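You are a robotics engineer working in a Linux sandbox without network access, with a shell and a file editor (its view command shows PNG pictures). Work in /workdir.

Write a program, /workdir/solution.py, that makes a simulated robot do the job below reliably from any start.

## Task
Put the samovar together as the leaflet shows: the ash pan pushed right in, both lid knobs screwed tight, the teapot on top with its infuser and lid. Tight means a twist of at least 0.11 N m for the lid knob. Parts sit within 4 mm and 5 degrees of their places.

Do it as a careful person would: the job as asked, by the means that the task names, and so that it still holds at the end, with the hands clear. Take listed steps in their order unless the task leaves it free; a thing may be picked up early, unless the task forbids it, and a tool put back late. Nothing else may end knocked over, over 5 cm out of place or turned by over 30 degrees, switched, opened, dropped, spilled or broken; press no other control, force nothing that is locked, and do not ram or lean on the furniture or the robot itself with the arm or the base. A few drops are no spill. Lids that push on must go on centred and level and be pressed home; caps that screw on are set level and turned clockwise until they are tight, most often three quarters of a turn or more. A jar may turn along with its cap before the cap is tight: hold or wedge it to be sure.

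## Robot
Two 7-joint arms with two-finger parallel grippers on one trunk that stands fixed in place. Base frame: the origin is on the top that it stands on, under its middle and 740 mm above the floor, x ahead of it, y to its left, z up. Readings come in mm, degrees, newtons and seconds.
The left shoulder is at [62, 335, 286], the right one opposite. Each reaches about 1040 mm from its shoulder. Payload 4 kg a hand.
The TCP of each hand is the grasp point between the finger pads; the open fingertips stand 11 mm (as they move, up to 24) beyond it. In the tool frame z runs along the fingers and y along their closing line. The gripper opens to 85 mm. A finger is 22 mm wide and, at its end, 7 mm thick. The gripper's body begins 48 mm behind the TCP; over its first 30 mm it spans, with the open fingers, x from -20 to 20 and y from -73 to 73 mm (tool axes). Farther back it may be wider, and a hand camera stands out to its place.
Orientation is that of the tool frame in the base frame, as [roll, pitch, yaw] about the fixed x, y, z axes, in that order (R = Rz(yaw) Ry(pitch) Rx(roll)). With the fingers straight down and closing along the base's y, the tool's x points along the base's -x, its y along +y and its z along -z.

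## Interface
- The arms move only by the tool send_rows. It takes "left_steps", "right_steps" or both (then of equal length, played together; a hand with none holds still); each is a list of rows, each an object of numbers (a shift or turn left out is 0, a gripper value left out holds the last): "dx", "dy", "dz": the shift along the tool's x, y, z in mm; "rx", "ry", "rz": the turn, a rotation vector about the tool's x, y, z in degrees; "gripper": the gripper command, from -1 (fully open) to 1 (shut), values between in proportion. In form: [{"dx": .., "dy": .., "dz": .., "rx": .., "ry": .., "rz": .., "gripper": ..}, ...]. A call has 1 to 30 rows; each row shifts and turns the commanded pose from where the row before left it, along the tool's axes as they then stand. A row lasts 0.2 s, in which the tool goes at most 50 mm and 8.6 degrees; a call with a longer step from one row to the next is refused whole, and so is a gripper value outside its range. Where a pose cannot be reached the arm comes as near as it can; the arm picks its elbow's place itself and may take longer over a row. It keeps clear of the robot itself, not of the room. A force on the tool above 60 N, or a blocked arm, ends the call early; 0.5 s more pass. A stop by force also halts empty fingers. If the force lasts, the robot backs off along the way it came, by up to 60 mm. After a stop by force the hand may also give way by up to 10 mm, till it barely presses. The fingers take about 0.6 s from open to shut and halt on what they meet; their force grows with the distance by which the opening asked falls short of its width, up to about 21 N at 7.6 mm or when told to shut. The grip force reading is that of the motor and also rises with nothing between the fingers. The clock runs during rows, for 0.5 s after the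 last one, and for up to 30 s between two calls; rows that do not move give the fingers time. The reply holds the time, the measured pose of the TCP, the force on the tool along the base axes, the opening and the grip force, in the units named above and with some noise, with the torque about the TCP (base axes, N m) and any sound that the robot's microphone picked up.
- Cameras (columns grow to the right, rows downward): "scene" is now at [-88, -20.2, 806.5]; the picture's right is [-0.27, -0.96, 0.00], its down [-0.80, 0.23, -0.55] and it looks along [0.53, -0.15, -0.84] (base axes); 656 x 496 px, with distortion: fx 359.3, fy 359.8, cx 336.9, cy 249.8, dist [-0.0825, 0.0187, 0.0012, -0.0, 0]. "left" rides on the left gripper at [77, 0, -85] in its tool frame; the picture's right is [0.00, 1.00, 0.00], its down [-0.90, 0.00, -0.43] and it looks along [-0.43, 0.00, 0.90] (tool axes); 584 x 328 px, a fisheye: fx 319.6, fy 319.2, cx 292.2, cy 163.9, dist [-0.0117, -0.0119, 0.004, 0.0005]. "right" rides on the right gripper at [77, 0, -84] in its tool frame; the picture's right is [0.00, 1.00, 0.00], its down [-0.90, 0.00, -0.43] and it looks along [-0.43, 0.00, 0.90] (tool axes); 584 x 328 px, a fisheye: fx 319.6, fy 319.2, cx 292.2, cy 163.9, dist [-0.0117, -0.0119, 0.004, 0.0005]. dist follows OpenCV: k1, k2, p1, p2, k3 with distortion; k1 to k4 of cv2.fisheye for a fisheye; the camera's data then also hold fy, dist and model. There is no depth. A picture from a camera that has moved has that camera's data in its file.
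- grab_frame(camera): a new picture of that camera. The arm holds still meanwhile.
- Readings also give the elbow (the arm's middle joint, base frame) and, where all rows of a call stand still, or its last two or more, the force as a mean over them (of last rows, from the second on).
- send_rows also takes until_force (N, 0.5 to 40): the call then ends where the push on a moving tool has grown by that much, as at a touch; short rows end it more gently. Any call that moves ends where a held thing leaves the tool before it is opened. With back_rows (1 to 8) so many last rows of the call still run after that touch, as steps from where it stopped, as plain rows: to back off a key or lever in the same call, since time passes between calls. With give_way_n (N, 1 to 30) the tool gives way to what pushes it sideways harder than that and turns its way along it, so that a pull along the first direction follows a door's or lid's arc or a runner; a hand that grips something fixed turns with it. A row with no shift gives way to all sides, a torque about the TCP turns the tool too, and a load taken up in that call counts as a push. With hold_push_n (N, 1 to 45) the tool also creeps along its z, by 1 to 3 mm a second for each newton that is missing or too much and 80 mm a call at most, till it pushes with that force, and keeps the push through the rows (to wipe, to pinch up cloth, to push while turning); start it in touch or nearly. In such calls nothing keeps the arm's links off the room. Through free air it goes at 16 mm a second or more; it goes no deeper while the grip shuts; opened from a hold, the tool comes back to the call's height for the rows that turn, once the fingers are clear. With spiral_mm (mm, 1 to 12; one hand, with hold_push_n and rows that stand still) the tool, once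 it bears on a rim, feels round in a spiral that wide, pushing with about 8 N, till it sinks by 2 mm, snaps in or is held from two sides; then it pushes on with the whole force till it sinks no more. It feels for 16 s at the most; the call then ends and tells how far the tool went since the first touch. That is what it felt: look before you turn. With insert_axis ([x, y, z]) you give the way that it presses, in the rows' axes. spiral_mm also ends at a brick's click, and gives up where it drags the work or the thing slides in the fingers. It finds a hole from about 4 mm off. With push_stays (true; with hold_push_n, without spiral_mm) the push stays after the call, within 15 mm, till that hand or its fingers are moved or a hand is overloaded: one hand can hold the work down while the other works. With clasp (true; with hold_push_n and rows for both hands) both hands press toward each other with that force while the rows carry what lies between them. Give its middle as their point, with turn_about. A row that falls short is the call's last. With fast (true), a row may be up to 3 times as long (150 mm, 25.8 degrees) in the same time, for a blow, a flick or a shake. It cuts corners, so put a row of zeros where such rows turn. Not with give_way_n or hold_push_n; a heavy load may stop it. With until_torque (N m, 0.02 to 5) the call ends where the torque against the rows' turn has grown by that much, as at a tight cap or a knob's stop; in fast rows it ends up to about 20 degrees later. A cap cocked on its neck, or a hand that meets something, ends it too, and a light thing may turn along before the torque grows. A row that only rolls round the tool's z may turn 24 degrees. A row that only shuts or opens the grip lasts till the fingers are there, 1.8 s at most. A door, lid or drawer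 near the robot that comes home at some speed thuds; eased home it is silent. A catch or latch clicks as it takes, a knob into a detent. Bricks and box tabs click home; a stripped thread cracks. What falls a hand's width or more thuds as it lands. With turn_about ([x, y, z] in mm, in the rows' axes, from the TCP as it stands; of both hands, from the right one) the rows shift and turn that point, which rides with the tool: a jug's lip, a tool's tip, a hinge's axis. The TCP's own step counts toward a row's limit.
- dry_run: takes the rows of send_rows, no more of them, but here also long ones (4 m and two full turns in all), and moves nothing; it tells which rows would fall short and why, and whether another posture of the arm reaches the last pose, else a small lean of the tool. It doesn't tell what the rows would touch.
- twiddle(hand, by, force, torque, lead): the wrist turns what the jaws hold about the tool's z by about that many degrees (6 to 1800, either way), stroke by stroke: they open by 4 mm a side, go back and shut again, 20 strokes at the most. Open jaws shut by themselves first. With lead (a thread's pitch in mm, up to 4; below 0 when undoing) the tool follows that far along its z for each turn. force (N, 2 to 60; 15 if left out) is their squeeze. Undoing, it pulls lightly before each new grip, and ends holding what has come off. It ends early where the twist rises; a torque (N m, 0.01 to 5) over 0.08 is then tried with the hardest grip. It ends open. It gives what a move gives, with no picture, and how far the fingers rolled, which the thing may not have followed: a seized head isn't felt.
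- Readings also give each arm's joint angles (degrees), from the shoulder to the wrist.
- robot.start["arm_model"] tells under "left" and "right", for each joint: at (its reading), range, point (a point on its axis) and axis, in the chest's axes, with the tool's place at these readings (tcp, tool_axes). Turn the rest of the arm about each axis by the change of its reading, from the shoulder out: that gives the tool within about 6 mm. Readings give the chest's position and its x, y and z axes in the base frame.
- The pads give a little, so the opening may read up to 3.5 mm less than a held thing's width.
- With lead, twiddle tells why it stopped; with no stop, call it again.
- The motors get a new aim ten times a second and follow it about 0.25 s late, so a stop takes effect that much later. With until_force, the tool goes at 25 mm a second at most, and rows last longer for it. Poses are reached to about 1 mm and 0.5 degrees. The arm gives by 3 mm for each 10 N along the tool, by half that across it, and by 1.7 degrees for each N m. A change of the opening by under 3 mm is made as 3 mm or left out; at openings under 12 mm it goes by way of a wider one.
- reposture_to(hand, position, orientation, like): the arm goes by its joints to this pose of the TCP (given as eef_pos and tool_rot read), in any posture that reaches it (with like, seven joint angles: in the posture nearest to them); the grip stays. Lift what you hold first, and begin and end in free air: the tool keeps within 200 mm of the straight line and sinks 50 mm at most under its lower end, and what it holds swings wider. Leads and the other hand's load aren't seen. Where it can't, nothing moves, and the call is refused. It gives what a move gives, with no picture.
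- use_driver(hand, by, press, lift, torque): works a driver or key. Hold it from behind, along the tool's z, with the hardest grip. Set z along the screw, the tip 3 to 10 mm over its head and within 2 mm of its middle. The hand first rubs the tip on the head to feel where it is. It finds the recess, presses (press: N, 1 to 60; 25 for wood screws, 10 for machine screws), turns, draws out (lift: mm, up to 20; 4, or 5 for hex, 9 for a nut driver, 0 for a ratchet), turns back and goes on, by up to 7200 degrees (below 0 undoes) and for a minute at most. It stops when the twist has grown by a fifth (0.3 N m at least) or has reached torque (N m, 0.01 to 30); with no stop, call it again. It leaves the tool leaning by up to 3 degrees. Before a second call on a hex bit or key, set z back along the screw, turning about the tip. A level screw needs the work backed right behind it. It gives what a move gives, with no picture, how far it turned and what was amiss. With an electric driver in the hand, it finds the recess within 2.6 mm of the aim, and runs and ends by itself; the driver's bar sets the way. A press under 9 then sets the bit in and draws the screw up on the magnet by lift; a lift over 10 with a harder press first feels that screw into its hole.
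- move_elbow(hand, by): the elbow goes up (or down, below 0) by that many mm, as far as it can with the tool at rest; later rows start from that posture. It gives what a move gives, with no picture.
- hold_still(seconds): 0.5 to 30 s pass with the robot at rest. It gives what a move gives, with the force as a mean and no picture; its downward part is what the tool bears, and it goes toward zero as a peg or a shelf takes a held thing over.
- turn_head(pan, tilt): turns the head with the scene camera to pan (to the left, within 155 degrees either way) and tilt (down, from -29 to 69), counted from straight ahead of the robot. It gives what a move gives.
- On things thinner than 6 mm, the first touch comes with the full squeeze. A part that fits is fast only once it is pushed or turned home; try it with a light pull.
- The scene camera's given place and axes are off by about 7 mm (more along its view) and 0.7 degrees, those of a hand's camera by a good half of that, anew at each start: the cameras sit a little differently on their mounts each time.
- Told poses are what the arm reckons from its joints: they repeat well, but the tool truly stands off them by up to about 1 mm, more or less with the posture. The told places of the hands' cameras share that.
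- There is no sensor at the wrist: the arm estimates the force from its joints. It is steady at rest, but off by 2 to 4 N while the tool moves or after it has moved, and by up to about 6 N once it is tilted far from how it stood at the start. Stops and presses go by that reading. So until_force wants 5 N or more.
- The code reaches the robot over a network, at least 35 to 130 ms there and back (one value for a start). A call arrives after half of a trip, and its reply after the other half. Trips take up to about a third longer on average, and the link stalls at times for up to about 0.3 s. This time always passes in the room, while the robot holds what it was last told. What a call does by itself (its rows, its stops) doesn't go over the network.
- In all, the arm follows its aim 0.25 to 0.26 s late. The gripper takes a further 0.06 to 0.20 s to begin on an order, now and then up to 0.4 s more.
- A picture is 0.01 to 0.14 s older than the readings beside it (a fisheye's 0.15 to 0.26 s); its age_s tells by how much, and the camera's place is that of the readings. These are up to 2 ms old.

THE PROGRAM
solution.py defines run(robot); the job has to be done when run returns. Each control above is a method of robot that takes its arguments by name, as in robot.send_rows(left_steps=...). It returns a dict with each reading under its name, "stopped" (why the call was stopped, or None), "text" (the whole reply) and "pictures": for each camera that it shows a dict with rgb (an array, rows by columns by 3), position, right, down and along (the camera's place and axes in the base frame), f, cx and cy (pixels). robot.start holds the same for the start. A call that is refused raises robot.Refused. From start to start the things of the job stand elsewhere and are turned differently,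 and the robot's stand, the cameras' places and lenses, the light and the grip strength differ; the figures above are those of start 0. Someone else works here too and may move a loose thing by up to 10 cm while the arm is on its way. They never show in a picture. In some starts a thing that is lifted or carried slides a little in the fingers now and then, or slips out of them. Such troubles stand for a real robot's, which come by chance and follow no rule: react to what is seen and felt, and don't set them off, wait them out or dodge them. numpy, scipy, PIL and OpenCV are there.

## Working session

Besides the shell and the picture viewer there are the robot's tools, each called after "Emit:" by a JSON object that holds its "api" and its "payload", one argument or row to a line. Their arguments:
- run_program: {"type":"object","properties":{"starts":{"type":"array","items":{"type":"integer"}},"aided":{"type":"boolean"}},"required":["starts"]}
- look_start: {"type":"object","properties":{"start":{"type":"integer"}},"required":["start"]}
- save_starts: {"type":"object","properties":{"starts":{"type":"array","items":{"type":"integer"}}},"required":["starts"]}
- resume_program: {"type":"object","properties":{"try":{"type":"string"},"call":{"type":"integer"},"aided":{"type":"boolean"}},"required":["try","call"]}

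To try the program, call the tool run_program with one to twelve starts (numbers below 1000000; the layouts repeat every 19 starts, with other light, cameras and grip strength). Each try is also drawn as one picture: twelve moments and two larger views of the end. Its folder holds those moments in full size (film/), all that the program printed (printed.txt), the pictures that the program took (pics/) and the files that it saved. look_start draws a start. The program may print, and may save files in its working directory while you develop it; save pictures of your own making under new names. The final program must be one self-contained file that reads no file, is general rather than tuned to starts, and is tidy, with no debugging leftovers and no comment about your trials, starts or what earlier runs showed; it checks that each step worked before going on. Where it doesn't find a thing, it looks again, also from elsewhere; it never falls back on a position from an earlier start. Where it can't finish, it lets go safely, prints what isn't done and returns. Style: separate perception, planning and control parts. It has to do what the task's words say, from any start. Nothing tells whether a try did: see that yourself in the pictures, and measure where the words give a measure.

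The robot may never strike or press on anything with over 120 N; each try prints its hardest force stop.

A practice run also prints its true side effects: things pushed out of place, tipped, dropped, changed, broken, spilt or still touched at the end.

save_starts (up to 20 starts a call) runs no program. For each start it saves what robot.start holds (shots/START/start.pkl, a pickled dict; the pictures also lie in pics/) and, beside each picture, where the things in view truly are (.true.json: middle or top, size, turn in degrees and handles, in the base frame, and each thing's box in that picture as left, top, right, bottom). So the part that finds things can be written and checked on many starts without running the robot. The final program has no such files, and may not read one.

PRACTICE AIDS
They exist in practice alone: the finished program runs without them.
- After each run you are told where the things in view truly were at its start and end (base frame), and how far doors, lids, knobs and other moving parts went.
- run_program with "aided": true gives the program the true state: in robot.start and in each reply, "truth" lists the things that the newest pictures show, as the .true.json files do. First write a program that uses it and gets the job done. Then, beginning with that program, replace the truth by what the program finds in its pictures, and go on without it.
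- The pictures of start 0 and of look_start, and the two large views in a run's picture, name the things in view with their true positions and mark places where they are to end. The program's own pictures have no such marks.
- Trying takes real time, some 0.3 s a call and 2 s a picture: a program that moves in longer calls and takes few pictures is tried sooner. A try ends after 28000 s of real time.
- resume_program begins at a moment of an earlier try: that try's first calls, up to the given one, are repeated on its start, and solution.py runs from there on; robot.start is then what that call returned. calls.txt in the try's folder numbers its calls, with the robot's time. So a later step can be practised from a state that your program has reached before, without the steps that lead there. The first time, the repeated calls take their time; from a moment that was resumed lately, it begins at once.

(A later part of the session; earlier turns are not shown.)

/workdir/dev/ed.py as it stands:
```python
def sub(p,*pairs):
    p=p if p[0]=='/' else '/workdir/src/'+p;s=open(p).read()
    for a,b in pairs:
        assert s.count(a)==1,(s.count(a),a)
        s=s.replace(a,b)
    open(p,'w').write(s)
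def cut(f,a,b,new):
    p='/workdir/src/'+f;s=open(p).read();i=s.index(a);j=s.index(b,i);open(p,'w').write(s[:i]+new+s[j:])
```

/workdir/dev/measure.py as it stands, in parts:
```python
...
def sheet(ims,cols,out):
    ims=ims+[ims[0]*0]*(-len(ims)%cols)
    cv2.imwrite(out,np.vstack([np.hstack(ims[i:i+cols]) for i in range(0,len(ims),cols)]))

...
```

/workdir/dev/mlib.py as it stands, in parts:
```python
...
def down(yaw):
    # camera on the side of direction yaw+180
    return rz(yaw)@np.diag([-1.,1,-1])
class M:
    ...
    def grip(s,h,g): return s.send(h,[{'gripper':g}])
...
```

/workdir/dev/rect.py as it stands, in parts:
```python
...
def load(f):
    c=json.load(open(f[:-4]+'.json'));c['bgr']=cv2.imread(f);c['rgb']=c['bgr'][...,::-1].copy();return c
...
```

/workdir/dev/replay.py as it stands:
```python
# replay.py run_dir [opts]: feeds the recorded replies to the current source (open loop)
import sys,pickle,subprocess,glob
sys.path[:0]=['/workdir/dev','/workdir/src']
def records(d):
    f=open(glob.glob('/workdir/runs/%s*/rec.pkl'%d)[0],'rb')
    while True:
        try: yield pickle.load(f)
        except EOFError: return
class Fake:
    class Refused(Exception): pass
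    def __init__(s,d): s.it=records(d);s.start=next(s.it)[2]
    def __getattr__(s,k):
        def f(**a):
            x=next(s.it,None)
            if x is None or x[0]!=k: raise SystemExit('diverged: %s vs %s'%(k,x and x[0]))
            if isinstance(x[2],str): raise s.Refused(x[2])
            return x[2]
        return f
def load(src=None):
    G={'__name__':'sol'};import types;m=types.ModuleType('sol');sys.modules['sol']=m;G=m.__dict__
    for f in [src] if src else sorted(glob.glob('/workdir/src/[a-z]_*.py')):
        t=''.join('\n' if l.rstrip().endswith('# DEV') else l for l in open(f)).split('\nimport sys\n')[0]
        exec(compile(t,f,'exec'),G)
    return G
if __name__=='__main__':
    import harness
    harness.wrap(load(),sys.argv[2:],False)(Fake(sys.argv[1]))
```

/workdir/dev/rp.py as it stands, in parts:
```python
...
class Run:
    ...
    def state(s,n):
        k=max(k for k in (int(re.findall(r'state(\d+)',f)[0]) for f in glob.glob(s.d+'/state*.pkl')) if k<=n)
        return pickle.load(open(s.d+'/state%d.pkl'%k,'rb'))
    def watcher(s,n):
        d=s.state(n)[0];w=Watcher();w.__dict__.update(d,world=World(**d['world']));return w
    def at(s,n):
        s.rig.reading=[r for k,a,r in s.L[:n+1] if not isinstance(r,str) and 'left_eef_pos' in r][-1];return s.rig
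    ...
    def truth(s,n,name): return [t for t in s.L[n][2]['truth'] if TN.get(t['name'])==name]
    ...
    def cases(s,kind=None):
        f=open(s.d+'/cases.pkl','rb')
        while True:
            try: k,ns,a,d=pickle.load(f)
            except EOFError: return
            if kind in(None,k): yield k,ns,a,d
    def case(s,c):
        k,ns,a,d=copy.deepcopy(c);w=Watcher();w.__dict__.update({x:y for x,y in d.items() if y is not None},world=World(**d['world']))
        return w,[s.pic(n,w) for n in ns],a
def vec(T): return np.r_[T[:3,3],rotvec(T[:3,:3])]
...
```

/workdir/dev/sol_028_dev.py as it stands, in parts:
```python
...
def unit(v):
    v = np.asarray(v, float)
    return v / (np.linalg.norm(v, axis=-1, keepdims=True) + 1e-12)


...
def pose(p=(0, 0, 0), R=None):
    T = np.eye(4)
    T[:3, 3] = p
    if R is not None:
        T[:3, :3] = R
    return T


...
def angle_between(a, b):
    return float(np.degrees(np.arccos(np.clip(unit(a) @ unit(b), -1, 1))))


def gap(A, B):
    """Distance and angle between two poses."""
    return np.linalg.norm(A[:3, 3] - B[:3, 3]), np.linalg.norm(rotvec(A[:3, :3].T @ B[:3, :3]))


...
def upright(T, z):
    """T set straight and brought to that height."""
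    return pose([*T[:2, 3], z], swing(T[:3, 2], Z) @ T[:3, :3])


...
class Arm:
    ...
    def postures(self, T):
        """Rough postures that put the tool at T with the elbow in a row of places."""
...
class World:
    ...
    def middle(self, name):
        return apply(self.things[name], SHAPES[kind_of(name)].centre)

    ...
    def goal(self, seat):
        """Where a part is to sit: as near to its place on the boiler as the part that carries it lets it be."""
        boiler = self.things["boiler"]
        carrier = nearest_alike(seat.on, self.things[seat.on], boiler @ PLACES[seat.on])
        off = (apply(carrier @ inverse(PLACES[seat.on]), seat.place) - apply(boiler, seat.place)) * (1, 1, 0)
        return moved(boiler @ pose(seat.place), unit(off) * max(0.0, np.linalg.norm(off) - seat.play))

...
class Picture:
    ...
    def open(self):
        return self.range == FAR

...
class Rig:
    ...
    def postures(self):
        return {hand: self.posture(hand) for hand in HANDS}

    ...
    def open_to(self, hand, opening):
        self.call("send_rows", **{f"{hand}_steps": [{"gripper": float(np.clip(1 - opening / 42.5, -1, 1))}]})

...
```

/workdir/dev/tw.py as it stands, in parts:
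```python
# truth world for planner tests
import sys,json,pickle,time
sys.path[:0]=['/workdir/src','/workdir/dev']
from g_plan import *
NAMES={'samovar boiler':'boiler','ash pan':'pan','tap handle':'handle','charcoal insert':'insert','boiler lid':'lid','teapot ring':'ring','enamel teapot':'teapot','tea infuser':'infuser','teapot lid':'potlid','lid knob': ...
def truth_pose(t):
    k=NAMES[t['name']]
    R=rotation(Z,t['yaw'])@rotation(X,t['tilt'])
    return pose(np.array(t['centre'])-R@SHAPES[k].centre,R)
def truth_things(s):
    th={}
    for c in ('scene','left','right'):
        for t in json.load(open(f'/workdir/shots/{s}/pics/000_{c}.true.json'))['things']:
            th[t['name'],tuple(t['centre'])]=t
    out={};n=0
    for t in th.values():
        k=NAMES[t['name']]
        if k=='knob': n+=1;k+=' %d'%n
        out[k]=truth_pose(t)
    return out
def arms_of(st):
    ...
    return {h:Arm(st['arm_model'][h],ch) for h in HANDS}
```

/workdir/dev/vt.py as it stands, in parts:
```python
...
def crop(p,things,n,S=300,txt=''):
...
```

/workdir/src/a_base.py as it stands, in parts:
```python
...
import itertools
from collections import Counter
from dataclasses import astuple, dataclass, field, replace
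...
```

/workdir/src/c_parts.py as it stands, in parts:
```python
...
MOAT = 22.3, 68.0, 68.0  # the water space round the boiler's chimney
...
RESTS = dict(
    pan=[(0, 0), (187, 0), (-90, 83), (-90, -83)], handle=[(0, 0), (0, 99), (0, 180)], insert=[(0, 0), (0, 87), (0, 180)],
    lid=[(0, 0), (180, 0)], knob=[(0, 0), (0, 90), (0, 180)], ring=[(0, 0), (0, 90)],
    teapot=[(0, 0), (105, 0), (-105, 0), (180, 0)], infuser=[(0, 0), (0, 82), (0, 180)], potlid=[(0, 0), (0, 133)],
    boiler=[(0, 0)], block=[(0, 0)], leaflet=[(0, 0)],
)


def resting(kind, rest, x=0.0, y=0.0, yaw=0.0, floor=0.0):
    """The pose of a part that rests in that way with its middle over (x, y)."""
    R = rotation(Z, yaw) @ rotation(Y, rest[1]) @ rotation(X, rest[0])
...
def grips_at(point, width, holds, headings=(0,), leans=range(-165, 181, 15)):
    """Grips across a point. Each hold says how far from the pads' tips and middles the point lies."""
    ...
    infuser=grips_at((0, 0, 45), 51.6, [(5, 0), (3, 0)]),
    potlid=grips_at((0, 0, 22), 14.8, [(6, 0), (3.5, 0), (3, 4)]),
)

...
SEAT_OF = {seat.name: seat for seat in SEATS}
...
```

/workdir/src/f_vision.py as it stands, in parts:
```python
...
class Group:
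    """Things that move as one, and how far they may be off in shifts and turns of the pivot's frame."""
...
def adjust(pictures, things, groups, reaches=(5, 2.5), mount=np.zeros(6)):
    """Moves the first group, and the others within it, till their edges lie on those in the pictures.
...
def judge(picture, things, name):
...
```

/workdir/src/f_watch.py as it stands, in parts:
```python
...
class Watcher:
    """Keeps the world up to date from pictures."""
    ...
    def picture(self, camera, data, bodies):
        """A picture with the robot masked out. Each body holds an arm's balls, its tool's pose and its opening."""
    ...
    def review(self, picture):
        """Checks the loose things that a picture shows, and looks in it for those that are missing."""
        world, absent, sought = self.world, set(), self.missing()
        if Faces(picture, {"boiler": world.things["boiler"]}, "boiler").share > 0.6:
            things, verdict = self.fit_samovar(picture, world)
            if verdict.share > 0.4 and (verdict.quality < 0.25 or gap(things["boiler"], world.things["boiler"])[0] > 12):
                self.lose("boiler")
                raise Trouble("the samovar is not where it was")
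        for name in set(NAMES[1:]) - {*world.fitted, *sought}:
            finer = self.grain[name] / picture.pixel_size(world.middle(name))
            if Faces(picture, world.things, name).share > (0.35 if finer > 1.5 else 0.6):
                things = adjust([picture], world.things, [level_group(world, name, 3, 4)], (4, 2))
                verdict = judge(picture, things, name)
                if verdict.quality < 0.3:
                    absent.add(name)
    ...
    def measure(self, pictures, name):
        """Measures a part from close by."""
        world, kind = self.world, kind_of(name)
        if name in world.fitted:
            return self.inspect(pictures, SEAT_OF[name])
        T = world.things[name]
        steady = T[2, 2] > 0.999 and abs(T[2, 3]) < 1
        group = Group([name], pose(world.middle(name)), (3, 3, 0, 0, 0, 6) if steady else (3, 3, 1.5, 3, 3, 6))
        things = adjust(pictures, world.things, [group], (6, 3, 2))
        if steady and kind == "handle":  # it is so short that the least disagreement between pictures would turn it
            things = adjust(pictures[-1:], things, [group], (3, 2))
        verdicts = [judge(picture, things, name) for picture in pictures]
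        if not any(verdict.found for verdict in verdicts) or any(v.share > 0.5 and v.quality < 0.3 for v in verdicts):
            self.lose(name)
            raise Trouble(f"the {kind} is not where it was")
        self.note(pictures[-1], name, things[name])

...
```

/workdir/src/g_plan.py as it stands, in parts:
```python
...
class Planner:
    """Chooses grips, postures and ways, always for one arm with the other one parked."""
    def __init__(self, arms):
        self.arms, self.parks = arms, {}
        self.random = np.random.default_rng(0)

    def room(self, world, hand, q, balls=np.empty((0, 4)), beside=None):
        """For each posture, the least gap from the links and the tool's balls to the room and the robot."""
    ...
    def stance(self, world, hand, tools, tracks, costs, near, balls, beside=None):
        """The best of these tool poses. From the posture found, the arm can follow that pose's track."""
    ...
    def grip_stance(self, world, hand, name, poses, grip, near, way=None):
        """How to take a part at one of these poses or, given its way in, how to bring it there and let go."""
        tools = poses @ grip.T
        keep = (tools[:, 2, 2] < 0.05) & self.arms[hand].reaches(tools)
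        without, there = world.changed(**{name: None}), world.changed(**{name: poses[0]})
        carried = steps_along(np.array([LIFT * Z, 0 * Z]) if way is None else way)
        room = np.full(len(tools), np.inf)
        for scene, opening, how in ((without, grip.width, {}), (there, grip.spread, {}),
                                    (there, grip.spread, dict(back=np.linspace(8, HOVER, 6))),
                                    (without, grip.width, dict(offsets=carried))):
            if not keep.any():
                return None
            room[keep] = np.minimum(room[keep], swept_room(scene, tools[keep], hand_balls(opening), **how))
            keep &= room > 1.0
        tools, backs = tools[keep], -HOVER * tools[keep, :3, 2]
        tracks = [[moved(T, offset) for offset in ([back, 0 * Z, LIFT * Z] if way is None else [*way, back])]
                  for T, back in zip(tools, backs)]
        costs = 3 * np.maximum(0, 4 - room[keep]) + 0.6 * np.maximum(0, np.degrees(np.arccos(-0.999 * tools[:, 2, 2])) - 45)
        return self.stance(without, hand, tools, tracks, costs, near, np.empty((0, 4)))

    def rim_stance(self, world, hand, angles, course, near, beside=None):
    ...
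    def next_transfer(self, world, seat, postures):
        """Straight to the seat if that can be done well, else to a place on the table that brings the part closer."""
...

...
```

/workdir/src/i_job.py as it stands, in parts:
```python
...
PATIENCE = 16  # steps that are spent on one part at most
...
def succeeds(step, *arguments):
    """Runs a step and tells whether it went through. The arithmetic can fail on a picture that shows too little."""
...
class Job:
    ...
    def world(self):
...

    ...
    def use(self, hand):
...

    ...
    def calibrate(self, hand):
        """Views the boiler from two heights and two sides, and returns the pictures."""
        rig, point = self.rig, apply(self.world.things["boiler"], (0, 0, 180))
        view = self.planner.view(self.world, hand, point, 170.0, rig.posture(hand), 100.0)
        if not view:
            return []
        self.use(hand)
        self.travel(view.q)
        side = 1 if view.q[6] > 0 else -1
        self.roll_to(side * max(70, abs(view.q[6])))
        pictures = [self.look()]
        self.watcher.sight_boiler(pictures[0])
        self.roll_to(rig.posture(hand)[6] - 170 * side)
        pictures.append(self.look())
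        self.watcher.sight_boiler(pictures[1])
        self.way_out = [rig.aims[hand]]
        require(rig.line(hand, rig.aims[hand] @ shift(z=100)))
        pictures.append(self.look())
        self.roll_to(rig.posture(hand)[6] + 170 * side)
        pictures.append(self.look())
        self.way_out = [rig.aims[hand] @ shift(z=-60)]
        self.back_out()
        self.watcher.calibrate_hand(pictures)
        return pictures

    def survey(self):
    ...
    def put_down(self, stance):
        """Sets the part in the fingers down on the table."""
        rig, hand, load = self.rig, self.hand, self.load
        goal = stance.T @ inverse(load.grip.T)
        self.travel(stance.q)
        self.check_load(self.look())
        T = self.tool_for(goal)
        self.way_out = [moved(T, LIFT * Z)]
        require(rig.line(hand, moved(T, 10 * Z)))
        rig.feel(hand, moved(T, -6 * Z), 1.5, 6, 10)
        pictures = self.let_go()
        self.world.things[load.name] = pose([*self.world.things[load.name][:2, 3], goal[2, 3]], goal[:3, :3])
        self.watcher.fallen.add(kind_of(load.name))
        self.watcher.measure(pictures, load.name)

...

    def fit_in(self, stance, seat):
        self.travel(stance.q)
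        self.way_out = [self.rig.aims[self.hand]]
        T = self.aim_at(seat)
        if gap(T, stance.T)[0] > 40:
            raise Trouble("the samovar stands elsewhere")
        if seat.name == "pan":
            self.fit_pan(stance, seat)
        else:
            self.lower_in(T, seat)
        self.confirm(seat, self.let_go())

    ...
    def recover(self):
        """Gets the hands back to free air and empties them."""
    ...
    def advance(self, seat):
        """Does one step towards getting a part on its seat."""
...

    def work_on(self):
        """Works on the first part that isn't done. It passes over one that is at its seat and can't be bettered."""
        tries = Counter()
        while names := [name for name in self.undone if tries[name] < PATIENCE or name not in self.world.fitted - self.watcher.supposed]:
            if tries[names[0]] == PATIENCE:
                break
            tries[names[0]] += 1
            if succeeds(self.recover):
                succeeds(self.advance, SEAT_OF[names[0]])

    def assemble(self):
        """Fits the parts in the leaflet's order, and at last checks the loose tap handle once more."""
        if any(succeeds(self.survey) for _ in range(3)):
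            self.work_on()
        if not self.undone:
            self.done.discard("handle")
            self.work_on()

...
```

```bash
cd /workdir; sed -n 1,95p src/d_body.py; cat dev/vt.py
```

```text
from c_parts import *  # DEV


def spin_matrices(axis, angles):
    K = np.cross(np.eye(3), axis)
    a = np.radians(angles)[:, None, None]
    return np.eye(3) + np.sin(a) * K + (1 - np.cos(a)) * (K @ K)


def hand_balls(opening):
    """Balls (x, y, z, radius) that cover the gripper and its camera, in the tool's frame."""
    y, tip, knuckle = opening / 2, finger_tip(opening), 60 + opening / 12
    half = [(x, y + dy, tip - 0.5, 0.5) for x in (-10.5, 0, 10.5) for dy in (0.5, 6.5)]
    half += [(x, y + dy, tip - dz, 3.5) for x in (-7.5, 0, 7.5) for dy in (3.5, 9.5) for dz in (9, 17, 25, 33)]
    half += [(x, y + 11, tip - 42, 9) for x in (-7, 7)] + [(x, y + 21, tip - 52, 12) for x in (-8, 8)]
    half += [(x, knuckle - 13, tip - 86, 16) for x in (-7, 7)] + [(0, (y + knuckle) / 2 + 4, tip - 69, 17)]
    half += [(0, 18, -70, 24), (0, 44, -92, 24), (45, 25, -165, 36)]
    middle = [(0, 0, -100, 42), (0, 0, -125, 42), (0, 0, -150, 46), (78, 0, -99, 28), (50, 0, -122, 28)]
    return np.vstack([half, np.multiply(half, (1, -1, 1, 1)), middle])


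class Arm:
    """Kinematics of one arm; joint angles come as arrays of shape (n, 7)."""

    # Balls that cover the links: between which joints, how far along, and the radius.
    LINKS = np.array([(0, 1, -0.6, 55), (0, 1, 0, 52), (0, 1, 0.5, 52), (1, 3, 0, 62), (1, 3, 0.15, 56), (1, 3, 0.3, 54),
                      (1, 3, 0.45, 54), (1, 3, 0.6, 54), (1, 3, 0.75, 56), (1, 3, 0.88, 60), (3, 5, 0, 66),
                      (3, 5, 0.2, 56), (3, 5, 0.4, 50), (3, 5, 0.6, 48), (3, 5, 0.8, 52), (5, 6, 0, 56),
                      (5, 6, 0.35, 52), (5, 6, 0.7, 46), (5, 6, 1, 46), (5, 6, 1.3, 44)])

    def __init__(self, model, chest):
        points, axes = np.array(model["point"], float), unit(model["axis"])
        tool = pose(model["tcp"], Rotation.from_matrix(np.array(model["tool_axes"]).T).as_matrix())
        for i, angle in enumerate(model["at"]):
            back = pose(points[i]) @ turn(axes[i], -angle) @ pose(-points[i])
            points[i + 1:], axes[i + 1:] = apply(back, points[i + 1:]), axes[i + 1:] @ back[:3, :3].T
            tool = back @ tool
        self.points, self.axes, self.tool = apply(chest, points), axes @ chest[:3, :3].T, chest @ tool
        self.signs = np.sign(self.axes[:, 1] + self.axes[:, 2])
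        self.clockwise = np.sign(self.axes[6] @ self.tool[:3, 2])  # the sense of the last joint
        self.low, self.high = np.array(model["range"], float).T
        self.low[5] = 5.0
        self.shoulder = self.points[1]
        self.upper, self.fore = self.points[3, 2] - self.points[1, 2], self.points[5, 2] - self.points[3, 2]
        self.hand = self.tool[2, 3] - self.points[5, 2]
        self.shunned = np.empty((0, 7))  # postures that the arm failed to get to, or got stuck in

    def shun(self, q):
        self.shunned = np.vstack([self.shunned, q])

    def forward(self, q):
        """Joint points, joint axes and the tool's pose."""
        q = np.atleast_2d(q)
        R, p = np.tile(np.eye(3), (len(q), 1, 1)), np.tile(self.points[0], (len(q), 1))
        points, axes = np.empty((len(q), 7, 3)), np.empty((len(q), 7, 3))
        links = np.diff(np.vstack([self.points, self.tool[:3, 3]]), axis=0)
        for i in range(7):
            points[:, i], axes[:, i] = p, R @ self.axes[i]
            R = R @ spin_matrices(self.axes[i], q[:, i])
            p = p + R @ links[i]
        T = np.tile(np.eye(4), (len(q), 1, 1))
        T[:, :3, :3], T[:, :3, 3] = R @ self.tool[:3, :3], p
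        return points, axes, T

    def tool_pose(self, q):
        return self.forward(q)[2][0]

    def tool_places(self, q):
        return self.forward(q)[2][:, :3, 3]

    def link_balls(self, q, carried=np.empty((0, 4))):
        """The middles and radii of the links' balls, and after them of those that ride with the tool."""
        points, _, T = self.forward(q)
        a, b, s = self.LINKS[:, 0].astype(int), self.LINKS[:, 1].astype(int), self.LINKS[:, 2:3]
        tool = np.einsum("nij,kj->nki", T[:, :3, :3], carried[:, :3]) + T[:, None, :3, 3]
        return np.concatenate([points[:, a] * (1 - s) + points[:, b] * s, tool], 1), np.r_[self.LINKS[:, 3], carried[:, 3]]

    def balls(self, q, opening):
        """All balls of the arm in one posture."""
        centres, radii = self.link_balls(q, hand_balls(opening))
        return np.c_[centres[0], radii]

    def slack(self, q):
        """How far the joints are from their ends."""
        return np.minimum(q - self.low, self.high - q).min(axis=-1)

    def reaches(self, T):
        span = np.linalg.norm(T[..., :3, 3] - self.hand * T[..., :3, 2] - self.shoulder, axis=-1)
        return (span > 260) & (span < self.upper + self.fore - 8)

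    def refine(self, q, T, rounds=5):
        """The postures nearest to q that put the tool at T, and which of them do."""
        q = np.array(q, float, ndmin=2)
        for i in range(rounds + 1):
            points, axes, now = self.forward(q)
# vision test helpers
from tw import *
from f_vision import *
import warnings;warnings.simplefilter('ignore')
np.set_printoptions(suppress=True,linewidth=200,precision=2)
tabs=pickle.load(open('/workdir/dev/tables.pkl','rb'))
def start(s): return pickle.load(open(f'/workdir/shots/{s}/start.pkl','rb'))
def masked(cam,data,A,q,op,tool=None,mount=np.eye(4)):
    p=Picture(cam,data,mount)
    for h in HANDS:
        b=A[h].balls(q[h],op[h])
        if h==cam:
            p.hide_balls(b[:14]);p.range[p.outline_of(fingers_shape(op[h]),tool if tool is not None else A[h].tool_pose(q[h]),5)]=0
        else: p.hide_balls(b)
    return p
def start_pic(s,cam):
    st=start(s);A=arms_of(st)
    return masked(cam,st['pictures'][cam],A,{h:np.array(st[h+'_joint angles']) for h in HANDS},{h:85. for h in HANDS})
def overlay(p,things,names=None,sc=2,col=(0,255,0)):
    im=cv2.resize((255*p.rgb[...,::-1]**.8).astype(np.uint8),None,fx=sc,fy=sc,interpolation=cv2.INTER_CUBIC)
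    im[cv2.resize(p.open.astype(np.uint8),None,fx=sc,fy=sc,interpolation=0)==0,0]=120
    for n in names or things:
        if n in('mast','wall','head'): continue
        e=Edges(p,things,n)
        for u,w in zip((e.pixels+.5)*sc-.5,e.worth): cv2.circle(im,(int(u[0]*16),int(u[1]*16)),10,col if w>.2 else (255,0,255),-1,cv2.LINE_AA,4)
    return im
def crop(p,things,n,S=300,txt=''):
    sh=SHAPES[kind_of(n)];T=things[n];e=Edges(p,things,n)
    P=p.project(apply(T,sh.hull));c=(P.max(0)+P.min(0))/2;h=(P.max(0)-P.min(0)).max()*.6+4;sc=S/2/h
    M=np.array([[sc,0,S/2-sc*c[0]],[0,sc,S/2-sc*c[1]]])
    im=cv2.warpAffine((255*p.rgb[...,::-1]**.7).astype(np.uint8),M,(S,S),flags=cv2.INTER_CUBIC)
    for u,w in zip(e.pixels@M[:,:2].T+M[:,2],e.worth): cv2.circle(im,(int(u[0]*16),int(u[1]*16)),13,(0,255,0) if w>.2 else (255,0,255),-1,cv2.LINE_AA,4)
    for i,t in enumerate(txt.split('\n')): cv2.putText(im,t,(3,13+14*i),0,.45,(0,0,0),3);cv2.putText(im,t,(3,13+14*i),0,.45,(0,255,255),1)
    return im
def sheet(ims,cols,out='/tmp/m.png'):
    H=max(i.shape[0] for i in ims);W=max(i.shape[1] for i in ims)
    ims=[cv2.copyMakeBorder(i,0,H-i.shape[0],0,W-i.shape[1],0) for i in ims];ims=ims+[ims[0]*0]*(-len(ims)%cols)
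    cv2.imwrite(out,np.vstack([np.hstack(ims[i:i+cols]) for i in range(0,len(ims),cols)]))
```

```bash
cd /workdir; ls runs/030_start217* | head -30; W=170 dev/l 030_start217 0 9999 | grep -n "" | sed -n '45,130p'
```

```text
calls.txt
cases.pkl
film
film.png
pics
printed.txt
rec.pkl
solution.py
state110.pkl
state135.pkl
state170.pkl
state174.pkl
state199.pkl
state237.pkl
state258.pkl
state28.pkl
state283.pkl
state288.pkl
state325.pkl
state337.pkl
state376.pkl
state387.pkl
state404.pkl
state54.pkl
state84.pkl
trace.txt
45:[199] measure knob 2 [176.3 -125.3 16.4] 1.00/0.76/0.96 1.00/0.85/0.95 <knob 2 [0.3 -0.3 -0.6] tilt 0.0/0>
46:[200] TAKE knob 2 left seat lean 0 w 21.4 cost 21 [75 34 0 98 0 48 89] [29 14 0 101 0 65 96]
47:[212] measure knob 2 [176.8 -125.2 16.4] 1.00/0.86/0.89 1.00/0.86/0.94 <knob 2 [0.8 -0.2 -0.6] tilt 0.0/0>
48:[220] in fingers knob 2 [0 -0.31 0.27 0 0 -0] 0.91/0.78/0.82 op 22.1 <knob 2 [-0.4 0.8 -0.5] tilt 0.1/0>
49:[224] in fingers knob 2 [0 -0.57 0.26 0 0 0] 0.91/0.82/0.90 op 22.1 <knob 2 [0.1 0 -0.1] tilt 0.3/0>
50:[226] inserted knob 2 short 3.1
51:[227] twiddle [397.2 146.1 215.3] [-10 25 -53 104 23 62 137] {'stopped': None, 'time_s': 556.0, 'fingers rolled': 1030.0, 'strokes': 6}
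52:[228] twiddle [397.8 144.3 215] [-10 25 -53 105 23 62 130] {'stopped': 'the twist at the wrist rose to the torque asked for', 'time_s': 570.0, 'fingers rolle
53:[237] inspect knob 2 off [0.33 0 0 0 0 0] 1.00/0.83/0.66 1.00/0.77/0.60 <knob 2 [0.6 -0.4 -0.6] tilt 0.0/0>
54:[238] TAKE ring left seat lean 0 w 57.6 cost 7 [11 30 0 109 0 41 94] [37 12 0 105 0 63 88]
55:[242] review left changed ['potlid 9'] missing []
56:[245] measure ring [469.7 251.6 16] 1.00/0.74/0.97 1.00/0.71/0.96 <ring [-0.3 -0.4 -0] tilt 0.0/0>
57:[254] in fingers ring [0 -0.33 0.07 0 0 0] 0.90/0.74/0.73 op 57.5 <ring [0.2 -0.3 -0.8] tilt 0.2/0>
58:[257] Trouble: FORCED ring 22
59:[259] LOOK AT [395 220 12]
60:[261] LOOK AT [325 -25 12]
61:[263] LOOK AT [185 -130 12]
62:[265] LOOK AT [290 465 12]
63:[265] LOOK AT [500 80 12]
64:[267] LOOK AT [10 325 12]
65:[270] LOOK AT [430 535 12]
66:[273] LOOK AT [-95 115 12]
67:[277] review left changed ['ring 392'] missing []
68:[277] TAKE ring left seat lean 0 w 57.6 cost 27 [14 53 25 71 -51 55 104] [37 12 0 105 0 63 103]
69:[283] Trouble: the ring has gone
70:[283] LOOK AT [360.64 107.17 170.63]
71:[288] inspect insert off [-0.03 0.08 0 0 0 0] 0.83/0.61/0.58 0.81/0.61/0.70 <insert [-0.3 0.1 0.2] tilt 0.0/0>
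72:[289] LOOK AT [675 325 12]
73:[291] LOOK AT [850 395 12]
74:[293] LOOK AT [500 -25 12]
75:[295] LOOK AT [290 290 12]
76:[297] LOOK AT [360 535 12]
77:[297] LOOK AT [500 675 12]
78:[297] LOOK AT [255 430 12]
79:[297] LOOK AT [570 -95 12]
80:[301] LOOK AT [955 430 12]
81:[305] LOOK AT [115 -95 12]
82:[307] LOOK AT [360 710 12]
83:[311] LOOK AT [570 745 12]
84:[314] LOOK AT [355.64 110.05 207.8]
85:[318] TAKE ring left seat lean 0 w 57.6 cost 17 [-5 -3 1 127 -37 58 -15] [37 12 0 105 0 63 -17]
86:[324] Trouble: the ring is not where it was
87:[326] LOOK AT [360 255 12]
88:[328] LOOK AT [255 -25 12]
89:[330] review left changed ['ring 273'] missing []
90:[330] TAKE ring right seat lean -60 w 57.6 cost 103 [81 55 12 69 23 35 -89] [86 30 0 115 82 58 41]
91:[337] Trouble: the ring has gone
92:[338] LOOK AT [325 430 12]
93:[338] LOOK AT [570 360 12]
94:[342] LOOK AT [360 570 12]
95:[342] LOOK AT [150 325 12]
96:[345] LOOK AT [605 150 12]
97:[348] LOOK AT [185 535 12]
98:[351] LOOK AT [465 710 12]
99:[351] LOOK AT [290 710 12]
100:[354] LOOK AT [255 360 12]
101:[360] LOOK AT [605 675 12]
102:[366] LOOK AT [290 220 12]
103:[369] LOOK AT [220 -130 12]
104:[371] review left changed ['ring 102'] missing []
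105:[371] TAKE ring left seat lean 15 w 57.6 cost 29 [-32 33 0 108 -32 45 -32] [42 3 0 118 8 45 -27]
106:[376] Trouble: the ring has gone
107:[377] LOOK AT [360 535 12]
108:[377] LOOK AT [570 605 12]
109:[379] LOOK AT [290 360 12]
110:[381] LOOK AT [220 570 12]
111:[384] LOOK AT [640 220 12]
112:[386] review left changed ['ring 579'] missing []
113:[386] TAKE ring left table [179 -128] lean 120 w 57.6 cost 99 [147 41 0 115 23 65 -22] [62 52 0 72 -20 84 121]
114:[387] Trouble: the left arm finds no free way
115:[388] LOOK AT [10 150 12]
116:[392] LOOK AT [185 150 12]
117:[394] LOOK AT [-95 -60 12]
118:[396] LOOK AT [255 -60 12]
119:[398] review right changed ['ring 487'] missing []
120:[398] TAKE ring left seat lean 30 w 57.6 cost 53 [4 65 11 58 0 105 9] [12 31 -18 86 -9 88 143]
121:[404] Trouble: the ring has gone
122:[405] LOOK AT [290 465 12]
123:[405] LOOK AT [605 360 12]
124:[407] LOOK AT [395 605 12]
125:[407] LOOK AT [150 360 12]
126:[409] LOOK AT [780 395 12]
127:[411] LOOK AT [255 640 12]
128:[414] LOOK AT [465 745 12]
129:[417] LOOK AT [430 -25 12]
130:[421] review right changed ['ring 222'] missing []
```

```bash
cd /workdir; cat > /tmp/t.py <<'E'
from rp import *
R=Run('030_start217')
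ims=[]
for c in R.cases('measure'):
    if c[1][-1]==324 or 318<c[1][-1]<326:
        w,ps,a=R.case(c);print(c[1],a,vec(w.world.things['ring']),w.world.middle('ring'),w.grain['ring'],w.lost)
        print(R.truth(c[1][-1],'ring'))
        group = Group(['ring'], pose(w.world.middle('ring')), (3, 3, 1.5, 3, 3, 6))
        th=adjust(ps,w.world.things,[group],(6,3,2))
        for p in ps:
            print(judge(p,w.world.things,'ring'),judge(p,th,'ring'))
            ims+=[crop(p,w.world.things,'ring'),crop(p,th,'ring')]
for c in R.cases('review'):
    if c[1][-1] in (277,330,371,386):
        w,ps,a=R.case(c);w.spots=Watcher().spots;w.searched=Watcher().searched
        w.review(ps[0]);v=judge(ps[0],w.world.things,'ring');print(c[1],w.world.middle('ring'),v,v.quality)
        ims+=[crop(ps[0],w.world.things,'ring')]
sheet(ims,4)
E
dev/py /tmp/t.py
```

```text
[321, 324] ('ring',) [346.61 146.54 179.37 -29.87  -8.31  -3.88] [344.68 154.53 193.04] 0.7724088996009252 set()
[{'name': 'teapot ring', 'centre': [345.0, 154.0, 193.0], 'size': [58.0, 58.0, 32.0], 'yaw': -33.0, 'tilt': 32, 'foot_top_z': [158.0, 229.0]}]
Verdict(share=1.0, edges=np.float64(0.7482565900267474), colours=np.float32(0.47348252), area=np.float64(6277.186337761117)) Verdict(share=1.0, edges=np.float64(0.724989371718307), colours=np.float32(0.4856218), area=np.float64(6320.181490343503))
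Verdict(share=1.0, edges=np.float64(0.645415178980102), colours=np.float32(0.41425297), area=np.float64(12509.50687523992)) Verdict(share=1.0, edges=np.float64(0.749662625996911), colours=np.float32(0.4244589), area=np.float64(12556.915767826536))
[277] [750.08 172.31  26.09] Verdict(share=0.5742857142857143, edges=np.float64(0.8241439789444104), colours=np.float32(0.84538823), area=201.0) 0.6967216226427005
[330] [408.2  363.75  28.8 ] Verdict(share=0.8473282442748091, edges=np.float64(0.5377357576822056), colours=np.float32(0.9759142), area=np.float64(669.562417968786)) 0.5247839511650173
[371] [492.69 421.45  26.35] Verdict(share=1.0, edges=np.float64(0.6401632047725786), colours=np.float32(0.9906051), area=386.0) 0.634148945652576
[386] [ -3.44 122.27  28.84] Verdict(share=0.7606177606177607, edges=np.float64(0.6936671034614516), colours=np.float32(0.90544975), area=394.0) 0.6280807040522847
```

View /tmp/m.png

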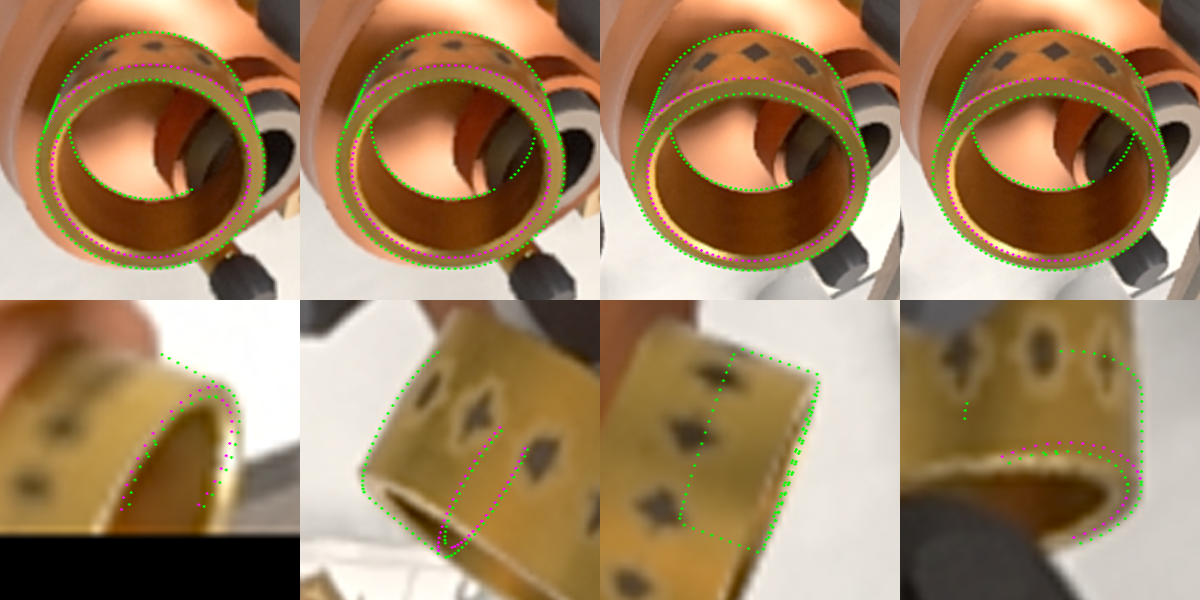

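```bash
cd /workdir; W=190 dev/l 030_start215 0 9999 | grep -n "potlid\|no way" | tail -32; ls runs/030_start215* | grep state | tr '\n' ' '; sed -n 128,153p src/f_vision.py; cat dev/build.py
```

```text
6:[29] review scene changed ['block new', 'teapot new', 'ring new', 'pan new', 'insert new', 'potlid new', 'handle new', 'infuser new', 'knob 1 new', 'knob 2 new'] missing []
7:[29] review left changed ['ring 8', 'potlid 12', 'infuser 7', 'knob 1 7'] missing []
9:[29] review scene changed ['lid new', 'ring new', 'potlid new', 'infuser new'] missing []
79:[328] TAKE potlid left seat lean 0 w 14.8 cost 16 [2 56 0 51 0 73 88] [56 -8 1 105 0 84 82]
80:[334] measure potlid [708.4 309.2 15.2] 1.00/0.88/0.96 0.96/0.79/0.96 <potlid [0.4 1.2 -0.8] tilt 0.0/0>
81:[342] in fingers potlid [0 -0.29 0.09 0 0 0] 0.61/0.75/0.93 op 14.8 <potlid [0.4 1.1 0.3] tilt 0.2/0>
82:[345] Trouble: FORCED potlid 43
83:[347] review scene changed ['potlid 179'] missing []
85:[352] Trouble: there is no way to bring the potlid to its seat
88:[358] TAKE potlid left table [347 45] lean 0 w 38.68050513038416 cost 31 [48 34 0 100 0 46 12] [47 35 0 101 4 55 13]
89:[365] measure potlid [371.3 -12.7 15] 1.00/0.82/0.90 1.00/0.70/0.76 <potlid [0.3 0.3 1] tilt 133.3/133>
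90:[379] Trouble: the potlid is not where it was
91:[380] review scene changed ['potlid 9'] missing []
93:[384] Trouble: there is no way to bring the potlid to its seat
94:[385] TAKE potlid left table [422 -29] lean 0 w 38.86313364991554 cost 29 [45 30 0 109 0 41 -25] [46 36 0 99 5 38 -36]
95:[392] measure potlid [356.8 42.2 14.4] 1.00/0.79/0.92 1.00/0.69/0.86 <potlid [-0.2 1.2 0.4] tilt 132.6/132>
96:[406] Trouble: the potlid is not where it was
98:[411] Trouble: there is no way to bring the potlid to its seat
99:[412] TAKE potlid left table [349 20] lean 0 w 38.85326065629411 cost 27 [45 38 0 91 0 50 15] [45 37 0 96 -2 57 5]
100:[418] measure potlid [419.8 -22.1 14.1] 1.00/0.81/0.95 1.00/0.72/0.82 <potlid [-0.2 0.9 0.1] tilt 133.2/132>
103:[430] review left changed ['potlid 78'] missing []
105:[434] Trouble: there is no way to bring the potlid to its seat
106:[437] Not done: potlid
state100.pkl state115.pkl state138.pkl state170.pkl state191.pkl state218.pkl state251.pkl state275.pkl state29.pkl state301.pkl state327.pkl state346.pkl state352.pkl state357.pkl state379.pkl state384.pkl state406.pkl state411.pkl state427.pkl state43.pkl state69.pkl             things.update({name: group.pivot @ screw(motion) @ inverse(group.pivot) @ things[name] for name in group.names})
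        for picture, T in zip(pictures, mounted):
            picture.T = T @ screw(x[-6:])
    return things


@dataclass
class Verdict:
    """How much of a thing is in view, and how well its edges and colours agree with the picture."""
    share: float
    edges: float
    colours: float
    area: float = 1e-3  # in pixels

    @property
    def quality(self):
        return self.edges * self.colours

    @property
    def refuted(self):
        """Colours count for little where little shows, as that lies in the shade or the glow of what hides the rest."""
        return self.edges * self.colours ** min(1, self.share / 0.6) < 0.35

    @property
    def found(self):
        return self.share > 0.35 and self.quality > 0.5 + 0.15 * (1 - self.share)
# build.py [dev]  -> solution.py ; with 'dev' appends the tracing harness
import sys,glob
parts=[]
for f in sorted(glob.glob('/workdir/src/[a-z]_*.py')):
    parts.append(''.join(l for l in open(f) if not l.rstrip().endswith('# DEV')).strip('\n'))
s='\n\n\n'.join(parts)+'\n'
if len(sys.argv)>1:
    s+="\n\nimport sys\nsys.path.insert(0,'/workdir/dev')\nimport harness\nrun=harness.wrap(globals(),%r)\n"%(sys.argv[2:],)
open('/workdir/solution.py','w').write(s);print(len(s.splitlines()),'lines')
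```

```bash
cd /workdir; cat > /tmp/e.py <<'E'
from ed import *
sub('c_parts.py',("""    boiler=[(0, 0)], block=[(0, 0)], leaflet=[(0, 0)],
)
""","""    boiler=[(0, 0)], block=[(0, 0)], leaflet=[(0, 0)],
)

# The ways that a part can be put down. The teapot's lid rights itself from a small tilt.
PUTS = dict(RESTS, potlid=[(0, 0), (0, 25), (0, 133)])
"""),("""[(6, 0), (3.5, 0), (3, 4)]),
)""","""[(6, 0), (3.5, 0), (3, 4)]) + grips_at((0, 0, 7), 52, [(6, 0)], leans=(75, 90, -75, -90)),
)"""))
s=open('/workdir/src/g_plan.py').read().replace('RESTS[','PUTS[');open('/workdir/src/g_plan.py','w').write(s)
sub('f_watch.py',("""            if verdict.share > 0.4 and (verdict.quality < 0.25 or gap(things["boiler"], world.things["boiler"])[0] > 12):
""","""            across = np.cross((things["boiler"] - world.things["boiler"])[:3, 3], unit(world.middle("boiler") - picture.eye))
            if verdict.share > 0.4 and (verdict.quality < 0.25 or np.linalg.norm(across) > 10):
"""),("""        if not any(verdict.found for verdict in verdicts) or any(v.share > 0.5 and v.quality < 0.3 for v in verdicts):
""","""        if world.middle(name)[2] > MOAT[2]:  # on the samovar it mirrors the copper
            verdicts = [replace(verdict, colours=verdict.colours ** 0.3) for verdict in verdicts]
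        if not any(verdict.found for verdict in verdicts) or any(v.share > 0.5 and v.quality < 0.3 for v in verdicts):
"""))
sub('i_job.py',("""        self.world.things[load.name] = pose([*self.world.things[load.name][:2, 3], goal[2, 3]], goal[:3, :3])
""","""        T = pose([*self.world.things[load.name][:2, 3], goal[2, 3]], goal[:3, :3])
        self.world.things[load.name] = upright(T, 0.0) if angle_between(T[:3, 2], Z) < 30 else T
"""))
cut('i_job.py','    def work_on(self):','    def assemble(self):','''    def step(self, name):
        """Recovers from the last step and, unless that has undone an earlier part, goes on with this one."""
        done = set(self.done)
        self.recover()
        if self.done == done:
            self.advance(SEAT_OF[name])

    def work_on(self):
        """Works on the first part that isn't done. It passes over one that is at its seat and can't be bettered."""
        tries = Counter()
        while names := [name for name in self.undone if tries[name] < PATIENCE or name not in self.world.fitted - self.watcher.supposed]:
            if tries[names[0]] == PATIENCE:
                break
            tries[names[0]] += 1
            succeeds(self.step, names[0])

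''')
E
dev/py /tmp/e.py; W=170 dev/l 030_start211 0 9999 | grep -n "Trouble\|TAKE" | tail -30
```

```text
10:[29] TAKE insert right seat lean 0 w 45 cost 16 [39 34 0 81 0 65 96] [63 28 0 67 0 85 90]
17:[55] TAKE lid left seat lean 0 w 55.3 cost 22 [83 31 0 105 0 44 106] [41 5 0 115 0 60 76]
23:[85] TAKE knob 1 right table [316 -71] lean 45 w 21.4 cost 64 [15 72 -10 41 0 112 -14] [21 56 -24 80 1 88 152]
27:[111] TAKE knob 1 right seat lean 0 w 21.4 cost 12 [47 22 0 120 0 37 148] [66 24 0 87 0 70 146]
35:[142] TAKE knob 2 right table [191 -121] lean 45 w 21.4 cost 50 [-1 58 0 73 -11 92 -12] [19 47 -28 109 -2 69 150]
36:[145] Trouble: the samovar is not where it was
40:[154] TAKE knob 2 right table [191 -121] lean 45 w 21.4 cost 55 [-1 58 0 73 -11 92 -12] [19 47 -28 109 -2 69 150]
41:[159] Trouble: the samovar is not where it was
45:[168] TAKE knob 2 right table [191 -121] lean 45 w 21.4 cost 55 [-1 58 0 73 -11 92 -12] [19 47 -28 109 -2 69 150]
46:[174] Trouble: the samovar is not where it was
50:[183] TAKE knob 2 right table [191 -121] lean 45 w 21.4 cost 55 [-1 58 0 73 -11 92 -12] [19 47 -28 109 -2 69 150]
51:[188] Trouble: the samovar is not where it was
55:[197] TAKE knob 2 right table [191 -121] lean 45 w 21.4 cost 55 [-1 58 0 73 -11 92 -12] [19 47 -28 109 -2 69 150]
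56:[202] Trouble: the samovar is not where it was
60:[211] TAKE knob 2 right table [191 -121] lean 45 w 21.4 cost 55 [-1 58 0 73 -11 92 -12] [19 47 -28 109 -2 69 150]
61:[216] Trouble: the samovar is not where it was
65:[225] TAKE knob 2 right table [191 -121] lean 45 w 21.4 cost 55 [-1 58 0 73 -11 92 -12] [19 47 -28 109 -2 69 150]
66:[230] Trouble: the samovar is not where it was
70:[239] TAKE knob 2 right table [191 -121] lean 45 w 21.4 cost 55 [-1 58 0 73 -11 92 -12] [19 47 -28 109 -2 69 150]
71:[244] Trouble: the samovar is not where it was
```

```bash
cd /workdir; cat > /tmp/e.py <<'E'
from ed import *
sub('g_plan.py',("""        self.random = np.random.default_rng(0)
""","""        self.random = np.random.default_rng(0)
        self.tried = defaultdict(list)  # for each part, the tool poses at which it was to be taken or seated
"""),("""        return self.stance(without, hand, tools, tracks, costs, near, np.empty((0, 4)))
""","""        costs += [20 * max(0, sum(max(gap(T, tried)) < 20 for tried in self.tried[name]) - 1) for T in tools]
        return self.stance(without, hand, tools, tracks, costs, near, np.empty((0, 4)))
"""))
sub('a_base.py',("import Counter","import Counter, defaultdict"))
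sub('i_job.py',("""        self.use(hand)
        rig.open_to(hand, grip.spread)
""","""        self.planner.tried[name].append(plan.pick.T)
        self.use(hand)
        rig.open_to(hand, grip.spread)
"""),("""    def fit_in(self, stance, seat):
""","""    def fit_in(self, stance, seat):
        self.planner.tried[seat.name].append(stance.T)
"""))
E
dev/py /tmp/e.py; cat > /tmp/t.py <<'E'
from rp import *
import time
R=Run('030_start215')
for n in (357,384,411):
    w=R.watcher(n);rig=R.at(n);pl=Planner(rig.arms);pl.parks=R.state(n)[1];t=time.time()
    p=pl.next_transfer(w.world,SEAT_OF['potlid'],rig.postures())
    print(n,time.time()-t,p and (p.hand,p.grip.lean,p.grip.width,p.cost,p.seated,angle_between(p.pick.T[:3,2],-Z),angle_between(p.place.T[:3,2],-Z),p.place.T[:3,3]))
E
dev/py /tmp/t.py
```

```text
357 2.0534958839416504 ('left', 90, 52, np.float64(97.2352133042082), False, 43.00000011852639, 64.99999999980841, array([550.  , 258.46,  20.03]))
384 1.7794225215911865 ('left', 90, 52, np.float64(98.48128828296896), False, 43.44312788867896, 64.99999999980841, array([525.  , 283.46,  20.03]))
411 1.7151484489440918 ('left', 90, 52, np.float64(96.02102944690164), False, 42.99999997406047, 64.99999999980841, array([550.  , 258.46,  20.03]))
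```

```bash
cd /workdir; ls -d runs/030_start21[57]*; cat > dev/once.py <<'E'
def _as(j):
    j.survey();j.work_on()
Job.assemble=_as
PATIENCE=6
E
python3 dev/build.py dev "restore('$(ls -d /workdir/runs/030_start215*)/state357.pkl')" /workdir/dev/once.py; sed -n 355,360p runs/030_start215*/calls.txt | cut -c1-150
```

```text
runs/030_start215
runs/030_start217
2821 lines
355 732.7 s grab_frame
356 739.0 s reposture_to
357 739.1 s grab_frame
358 740.0 s grab_frame
359 748.4 s send_rows
360 750.6 s reposture_to
```

Emit:
{"api": "resume_program", "payload": {
  "try": "030_start215",
  "call": 357,
  "aided": true
}}

```text
start 215: the program ran to its end; ended at 823 s after 56 calls; force stops 0; side effects: none; picture: runs/031_start215/film.png
truly, at the start (base frame, mm): samovar boiler middle [160.0, 114.0, 90.0], turned 13.0 degrees; ash pan middle [469.0, 111.0, 14.0], turned -179.0 degrees; tap handle middle [420.0, -143.0, 24.0], turned -103.0 degrees; charcoal insert middle [348.0, -13.0, 51.0], turned 141.0 degrees; boiler lid middle [23.0, -180.0, 16.0], turned 42.0 degrees; teapot ring middle [602.0, 69.0, 16.0], turned 63.0 degrees; enamel teapot middle [450.0, 283.0, 36.0], turned 40.0 degrees; tea infuser middle [534.0, 198.0, 26.0], turned 62.0 degrees; teapot lid middle [708.0, 308.0, 16.0], turned -33.0 degrees; lid knob middle [219.0, -109.0, 27.0], turned 98.0 degrees; lid knob middle [380.0, -234.0, 11.0], turned 29.0 degrees; samovar leaflet middle [374.0, 519.0, 133.0], turned 40.0 degrees; small parts block middle [256.0, -114.0, 15.0], turned 14.0 degrees
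truly, at the end (base frame, mm): samovar boiler middle [160.0, 114.0, 90.0], turned 13.0 degrees; ash pan middle [469.0, 111.0, 14.0], turned -179.0 degrees; tap handle middle [420.0, -143.0, 24.0], turned -103.0 degrees; boiler lid middle [202.0, 123.0, 170.0], turned -168.0 degrees; teapot ring middle [202.0, 121.0, 200.0], turned 107.0 degrees; enamel teapot middle [201.0, 120.0, 246.0], turned 15.0 degrees; tea infuser middle [200.0, 120.0, 268.0], turned 16.0 degrees; teapot lid middle [201.0, 121.0, 303.0], turned -129.0 degrees; lid knob middle [256.0, 135.0, 192.0], turned -4.0 degrees; lid knob middle [148.0, 112.0, 192.0], turned -23.0 degrees; samovar leaflet middle [374.0, 519.0, 133.0], turned 40.0 degrees
56 The samovar is assembled.
56 END real 197 s
```

```bash
cd /workdir; W=170 dev/l 031 0 999; python3 dev/build.py dev "restore('/workdir/runs/030_start217/state288.pkl')" /workdir/dev/once.py "SEATS[7:]=[]"
```

```text
[1] TAKE potlid left table [550 258] lean 90 w 52 cost 97 [23 59 0 70 -29 86 -34] [36 67 0 70 47 93 -146]
[8] measure potlid [371 -12.8 14.2] 1.00/0.70/0.81 1.00/0.62/0.68 <potlid [0 0.2 0.2] tilt 132.0/133>
[17] in fingers potlid [-2.59 -0.1 1.22 0 -9.28 0] 0.95/0.85/0.93 op 50.7 <potlid [-0.2 -2.7 6.9] tilt 25.3/34>
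[25] measure potlid [551.6 268.7 15.2] 1.00/0.86/0.96 1.00/0.85/0.95 <potlid [-0.4 1.7 -0.8] tilt 0.0/0>
[26] TAKE potlid left seat lean 0 w 14.8 cost 13 [7 37 0 92 0 51 -142] [56 -8 1 105 0 84 -143]
[33] measure potlid [551.5 266.8 15.2] 1.00/0.90/0.97 0.96/0.74/0.93 <potlid [-0.5 -0.2 -0.8] tilt 0.0/0>
[41] in fingers potlid [0 0.26 -0.21 0 0 -0] 0.60/0.69/0.90 op 14.8 <potlid [-0.3 0.3 -0.6] tilt 0.1/0>
[43] in fingers potlid [0 0.19 -0.65 0 0 -0] 0.59/0.72/0.90 op 14.8 <potlid [0.1 -0.5 -0.7] tilt 0.1/0>
[45] in fingers potlid [0 -0.06 -0.94 0 0 0] 0.59/0.73/0.89 op 14.8 <potlid [0.5 -0.2 -1] tilt 0.2/0>
[47] inserted potlid short -0.8
[52] inspect potlid off [-0.13 -0.18 0 0 0 0] 0.96/0.69/0.96 1.00/0.86/0.96 <potlid [-0.4 -0.5 0] tilt 0.0/0>
[56] The samovar is assembled.
[56] END real 197 s
2821 lines
```

Emit:
{"api": "resume_program", "payload": {
  "try": "030_start217",
  "call": 288,
  "aided": true
}}

```text
start 217: the program ran to its end; ended at 1044 s after 134 calls; force stops 0; side effects: none; picture: runs/032_start217/film.png
truly, at the start (base frame, mm): samovar boiler middle [324.0, 82.0, 90.0], turned 41.0 degrees; ash pan middle [505.0, 77.0, 14.0], turned -45.0 degrees; tap handle middle [333.0, -284.0, 24.0], turned 103.0 degrees; charcoal insert middle [343.0, -86.0, 51.0], turned 74.0 degrees; boiler lid middle [126.0, -138.0, 16.0], turned -105.0 degrees; teapot ring middle [470.0, 252.0, 16.0], turned -10.0 degrees; enamel teapot middle [626.0, 421.0, 36.0], turned 3.0 degrees; tea infuser middle [561.0, 171.0, 26.0], turned -3.0 degrees; teapot lid middle [800.0, 300.0, 16.0], turned 62.0 degrees; lid knob middle [361.0, -237.0, 11.0], turned 159.0 degrees; lid knob middle [485.0, -167.0, 11.0], turned -70.0 degrees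; small parts block middle [362.0, -171.0, 15.0], turned 44.0 degrees; samovar leaflet middle [341.0, 512.0, 133.0], turned 47.0 degrees
truly, at the end (base frame, mm): samovar boiler middle [324.0, 82.0, 90.0], turned 41.0 degrees; ash pan middle [503.0, 75.0, 14.0], turned -46.0 degrees; tap handle middle [333.0, -284.0, 24.0], turned 103.0 degrees; charcoal insert middle [356.0, 110.0, 141.0], turned 86.0 degrees; boiler lid middle [357.0, 110.0, 170.0], turned -139.0 degrees; teapot ring middle [345.0, 154.0, 193.0], turned -33.0 degrees; enamel teapot middle [626.0, 421.0, 36.0], turned 3.0 degrees; tea infuser middle [561.0, 171.0, 26.0], turned -3.0 degrees; teapot lid middle [800.0, 300.0, 16.0], turned 62.0 degrees; lid knob middle [315.0, 74.0, 192.0], turned -87.0 degrees; lid knob middle [399.0, 146.0, 192.0], turned -63.0 degrees; samovar leaflet middle [341.0, 512.0, 133.0], turned 47.0 degrees
31 the ring is nowhere on the table
35 the ring is not at its seat
66 reposture_to was refused: it found no way there; not
117 the ring is nowhere on the table
121 the ring is not at its seat
133 the ring has gone
134 Not done: ring
134 END real 731 s
```

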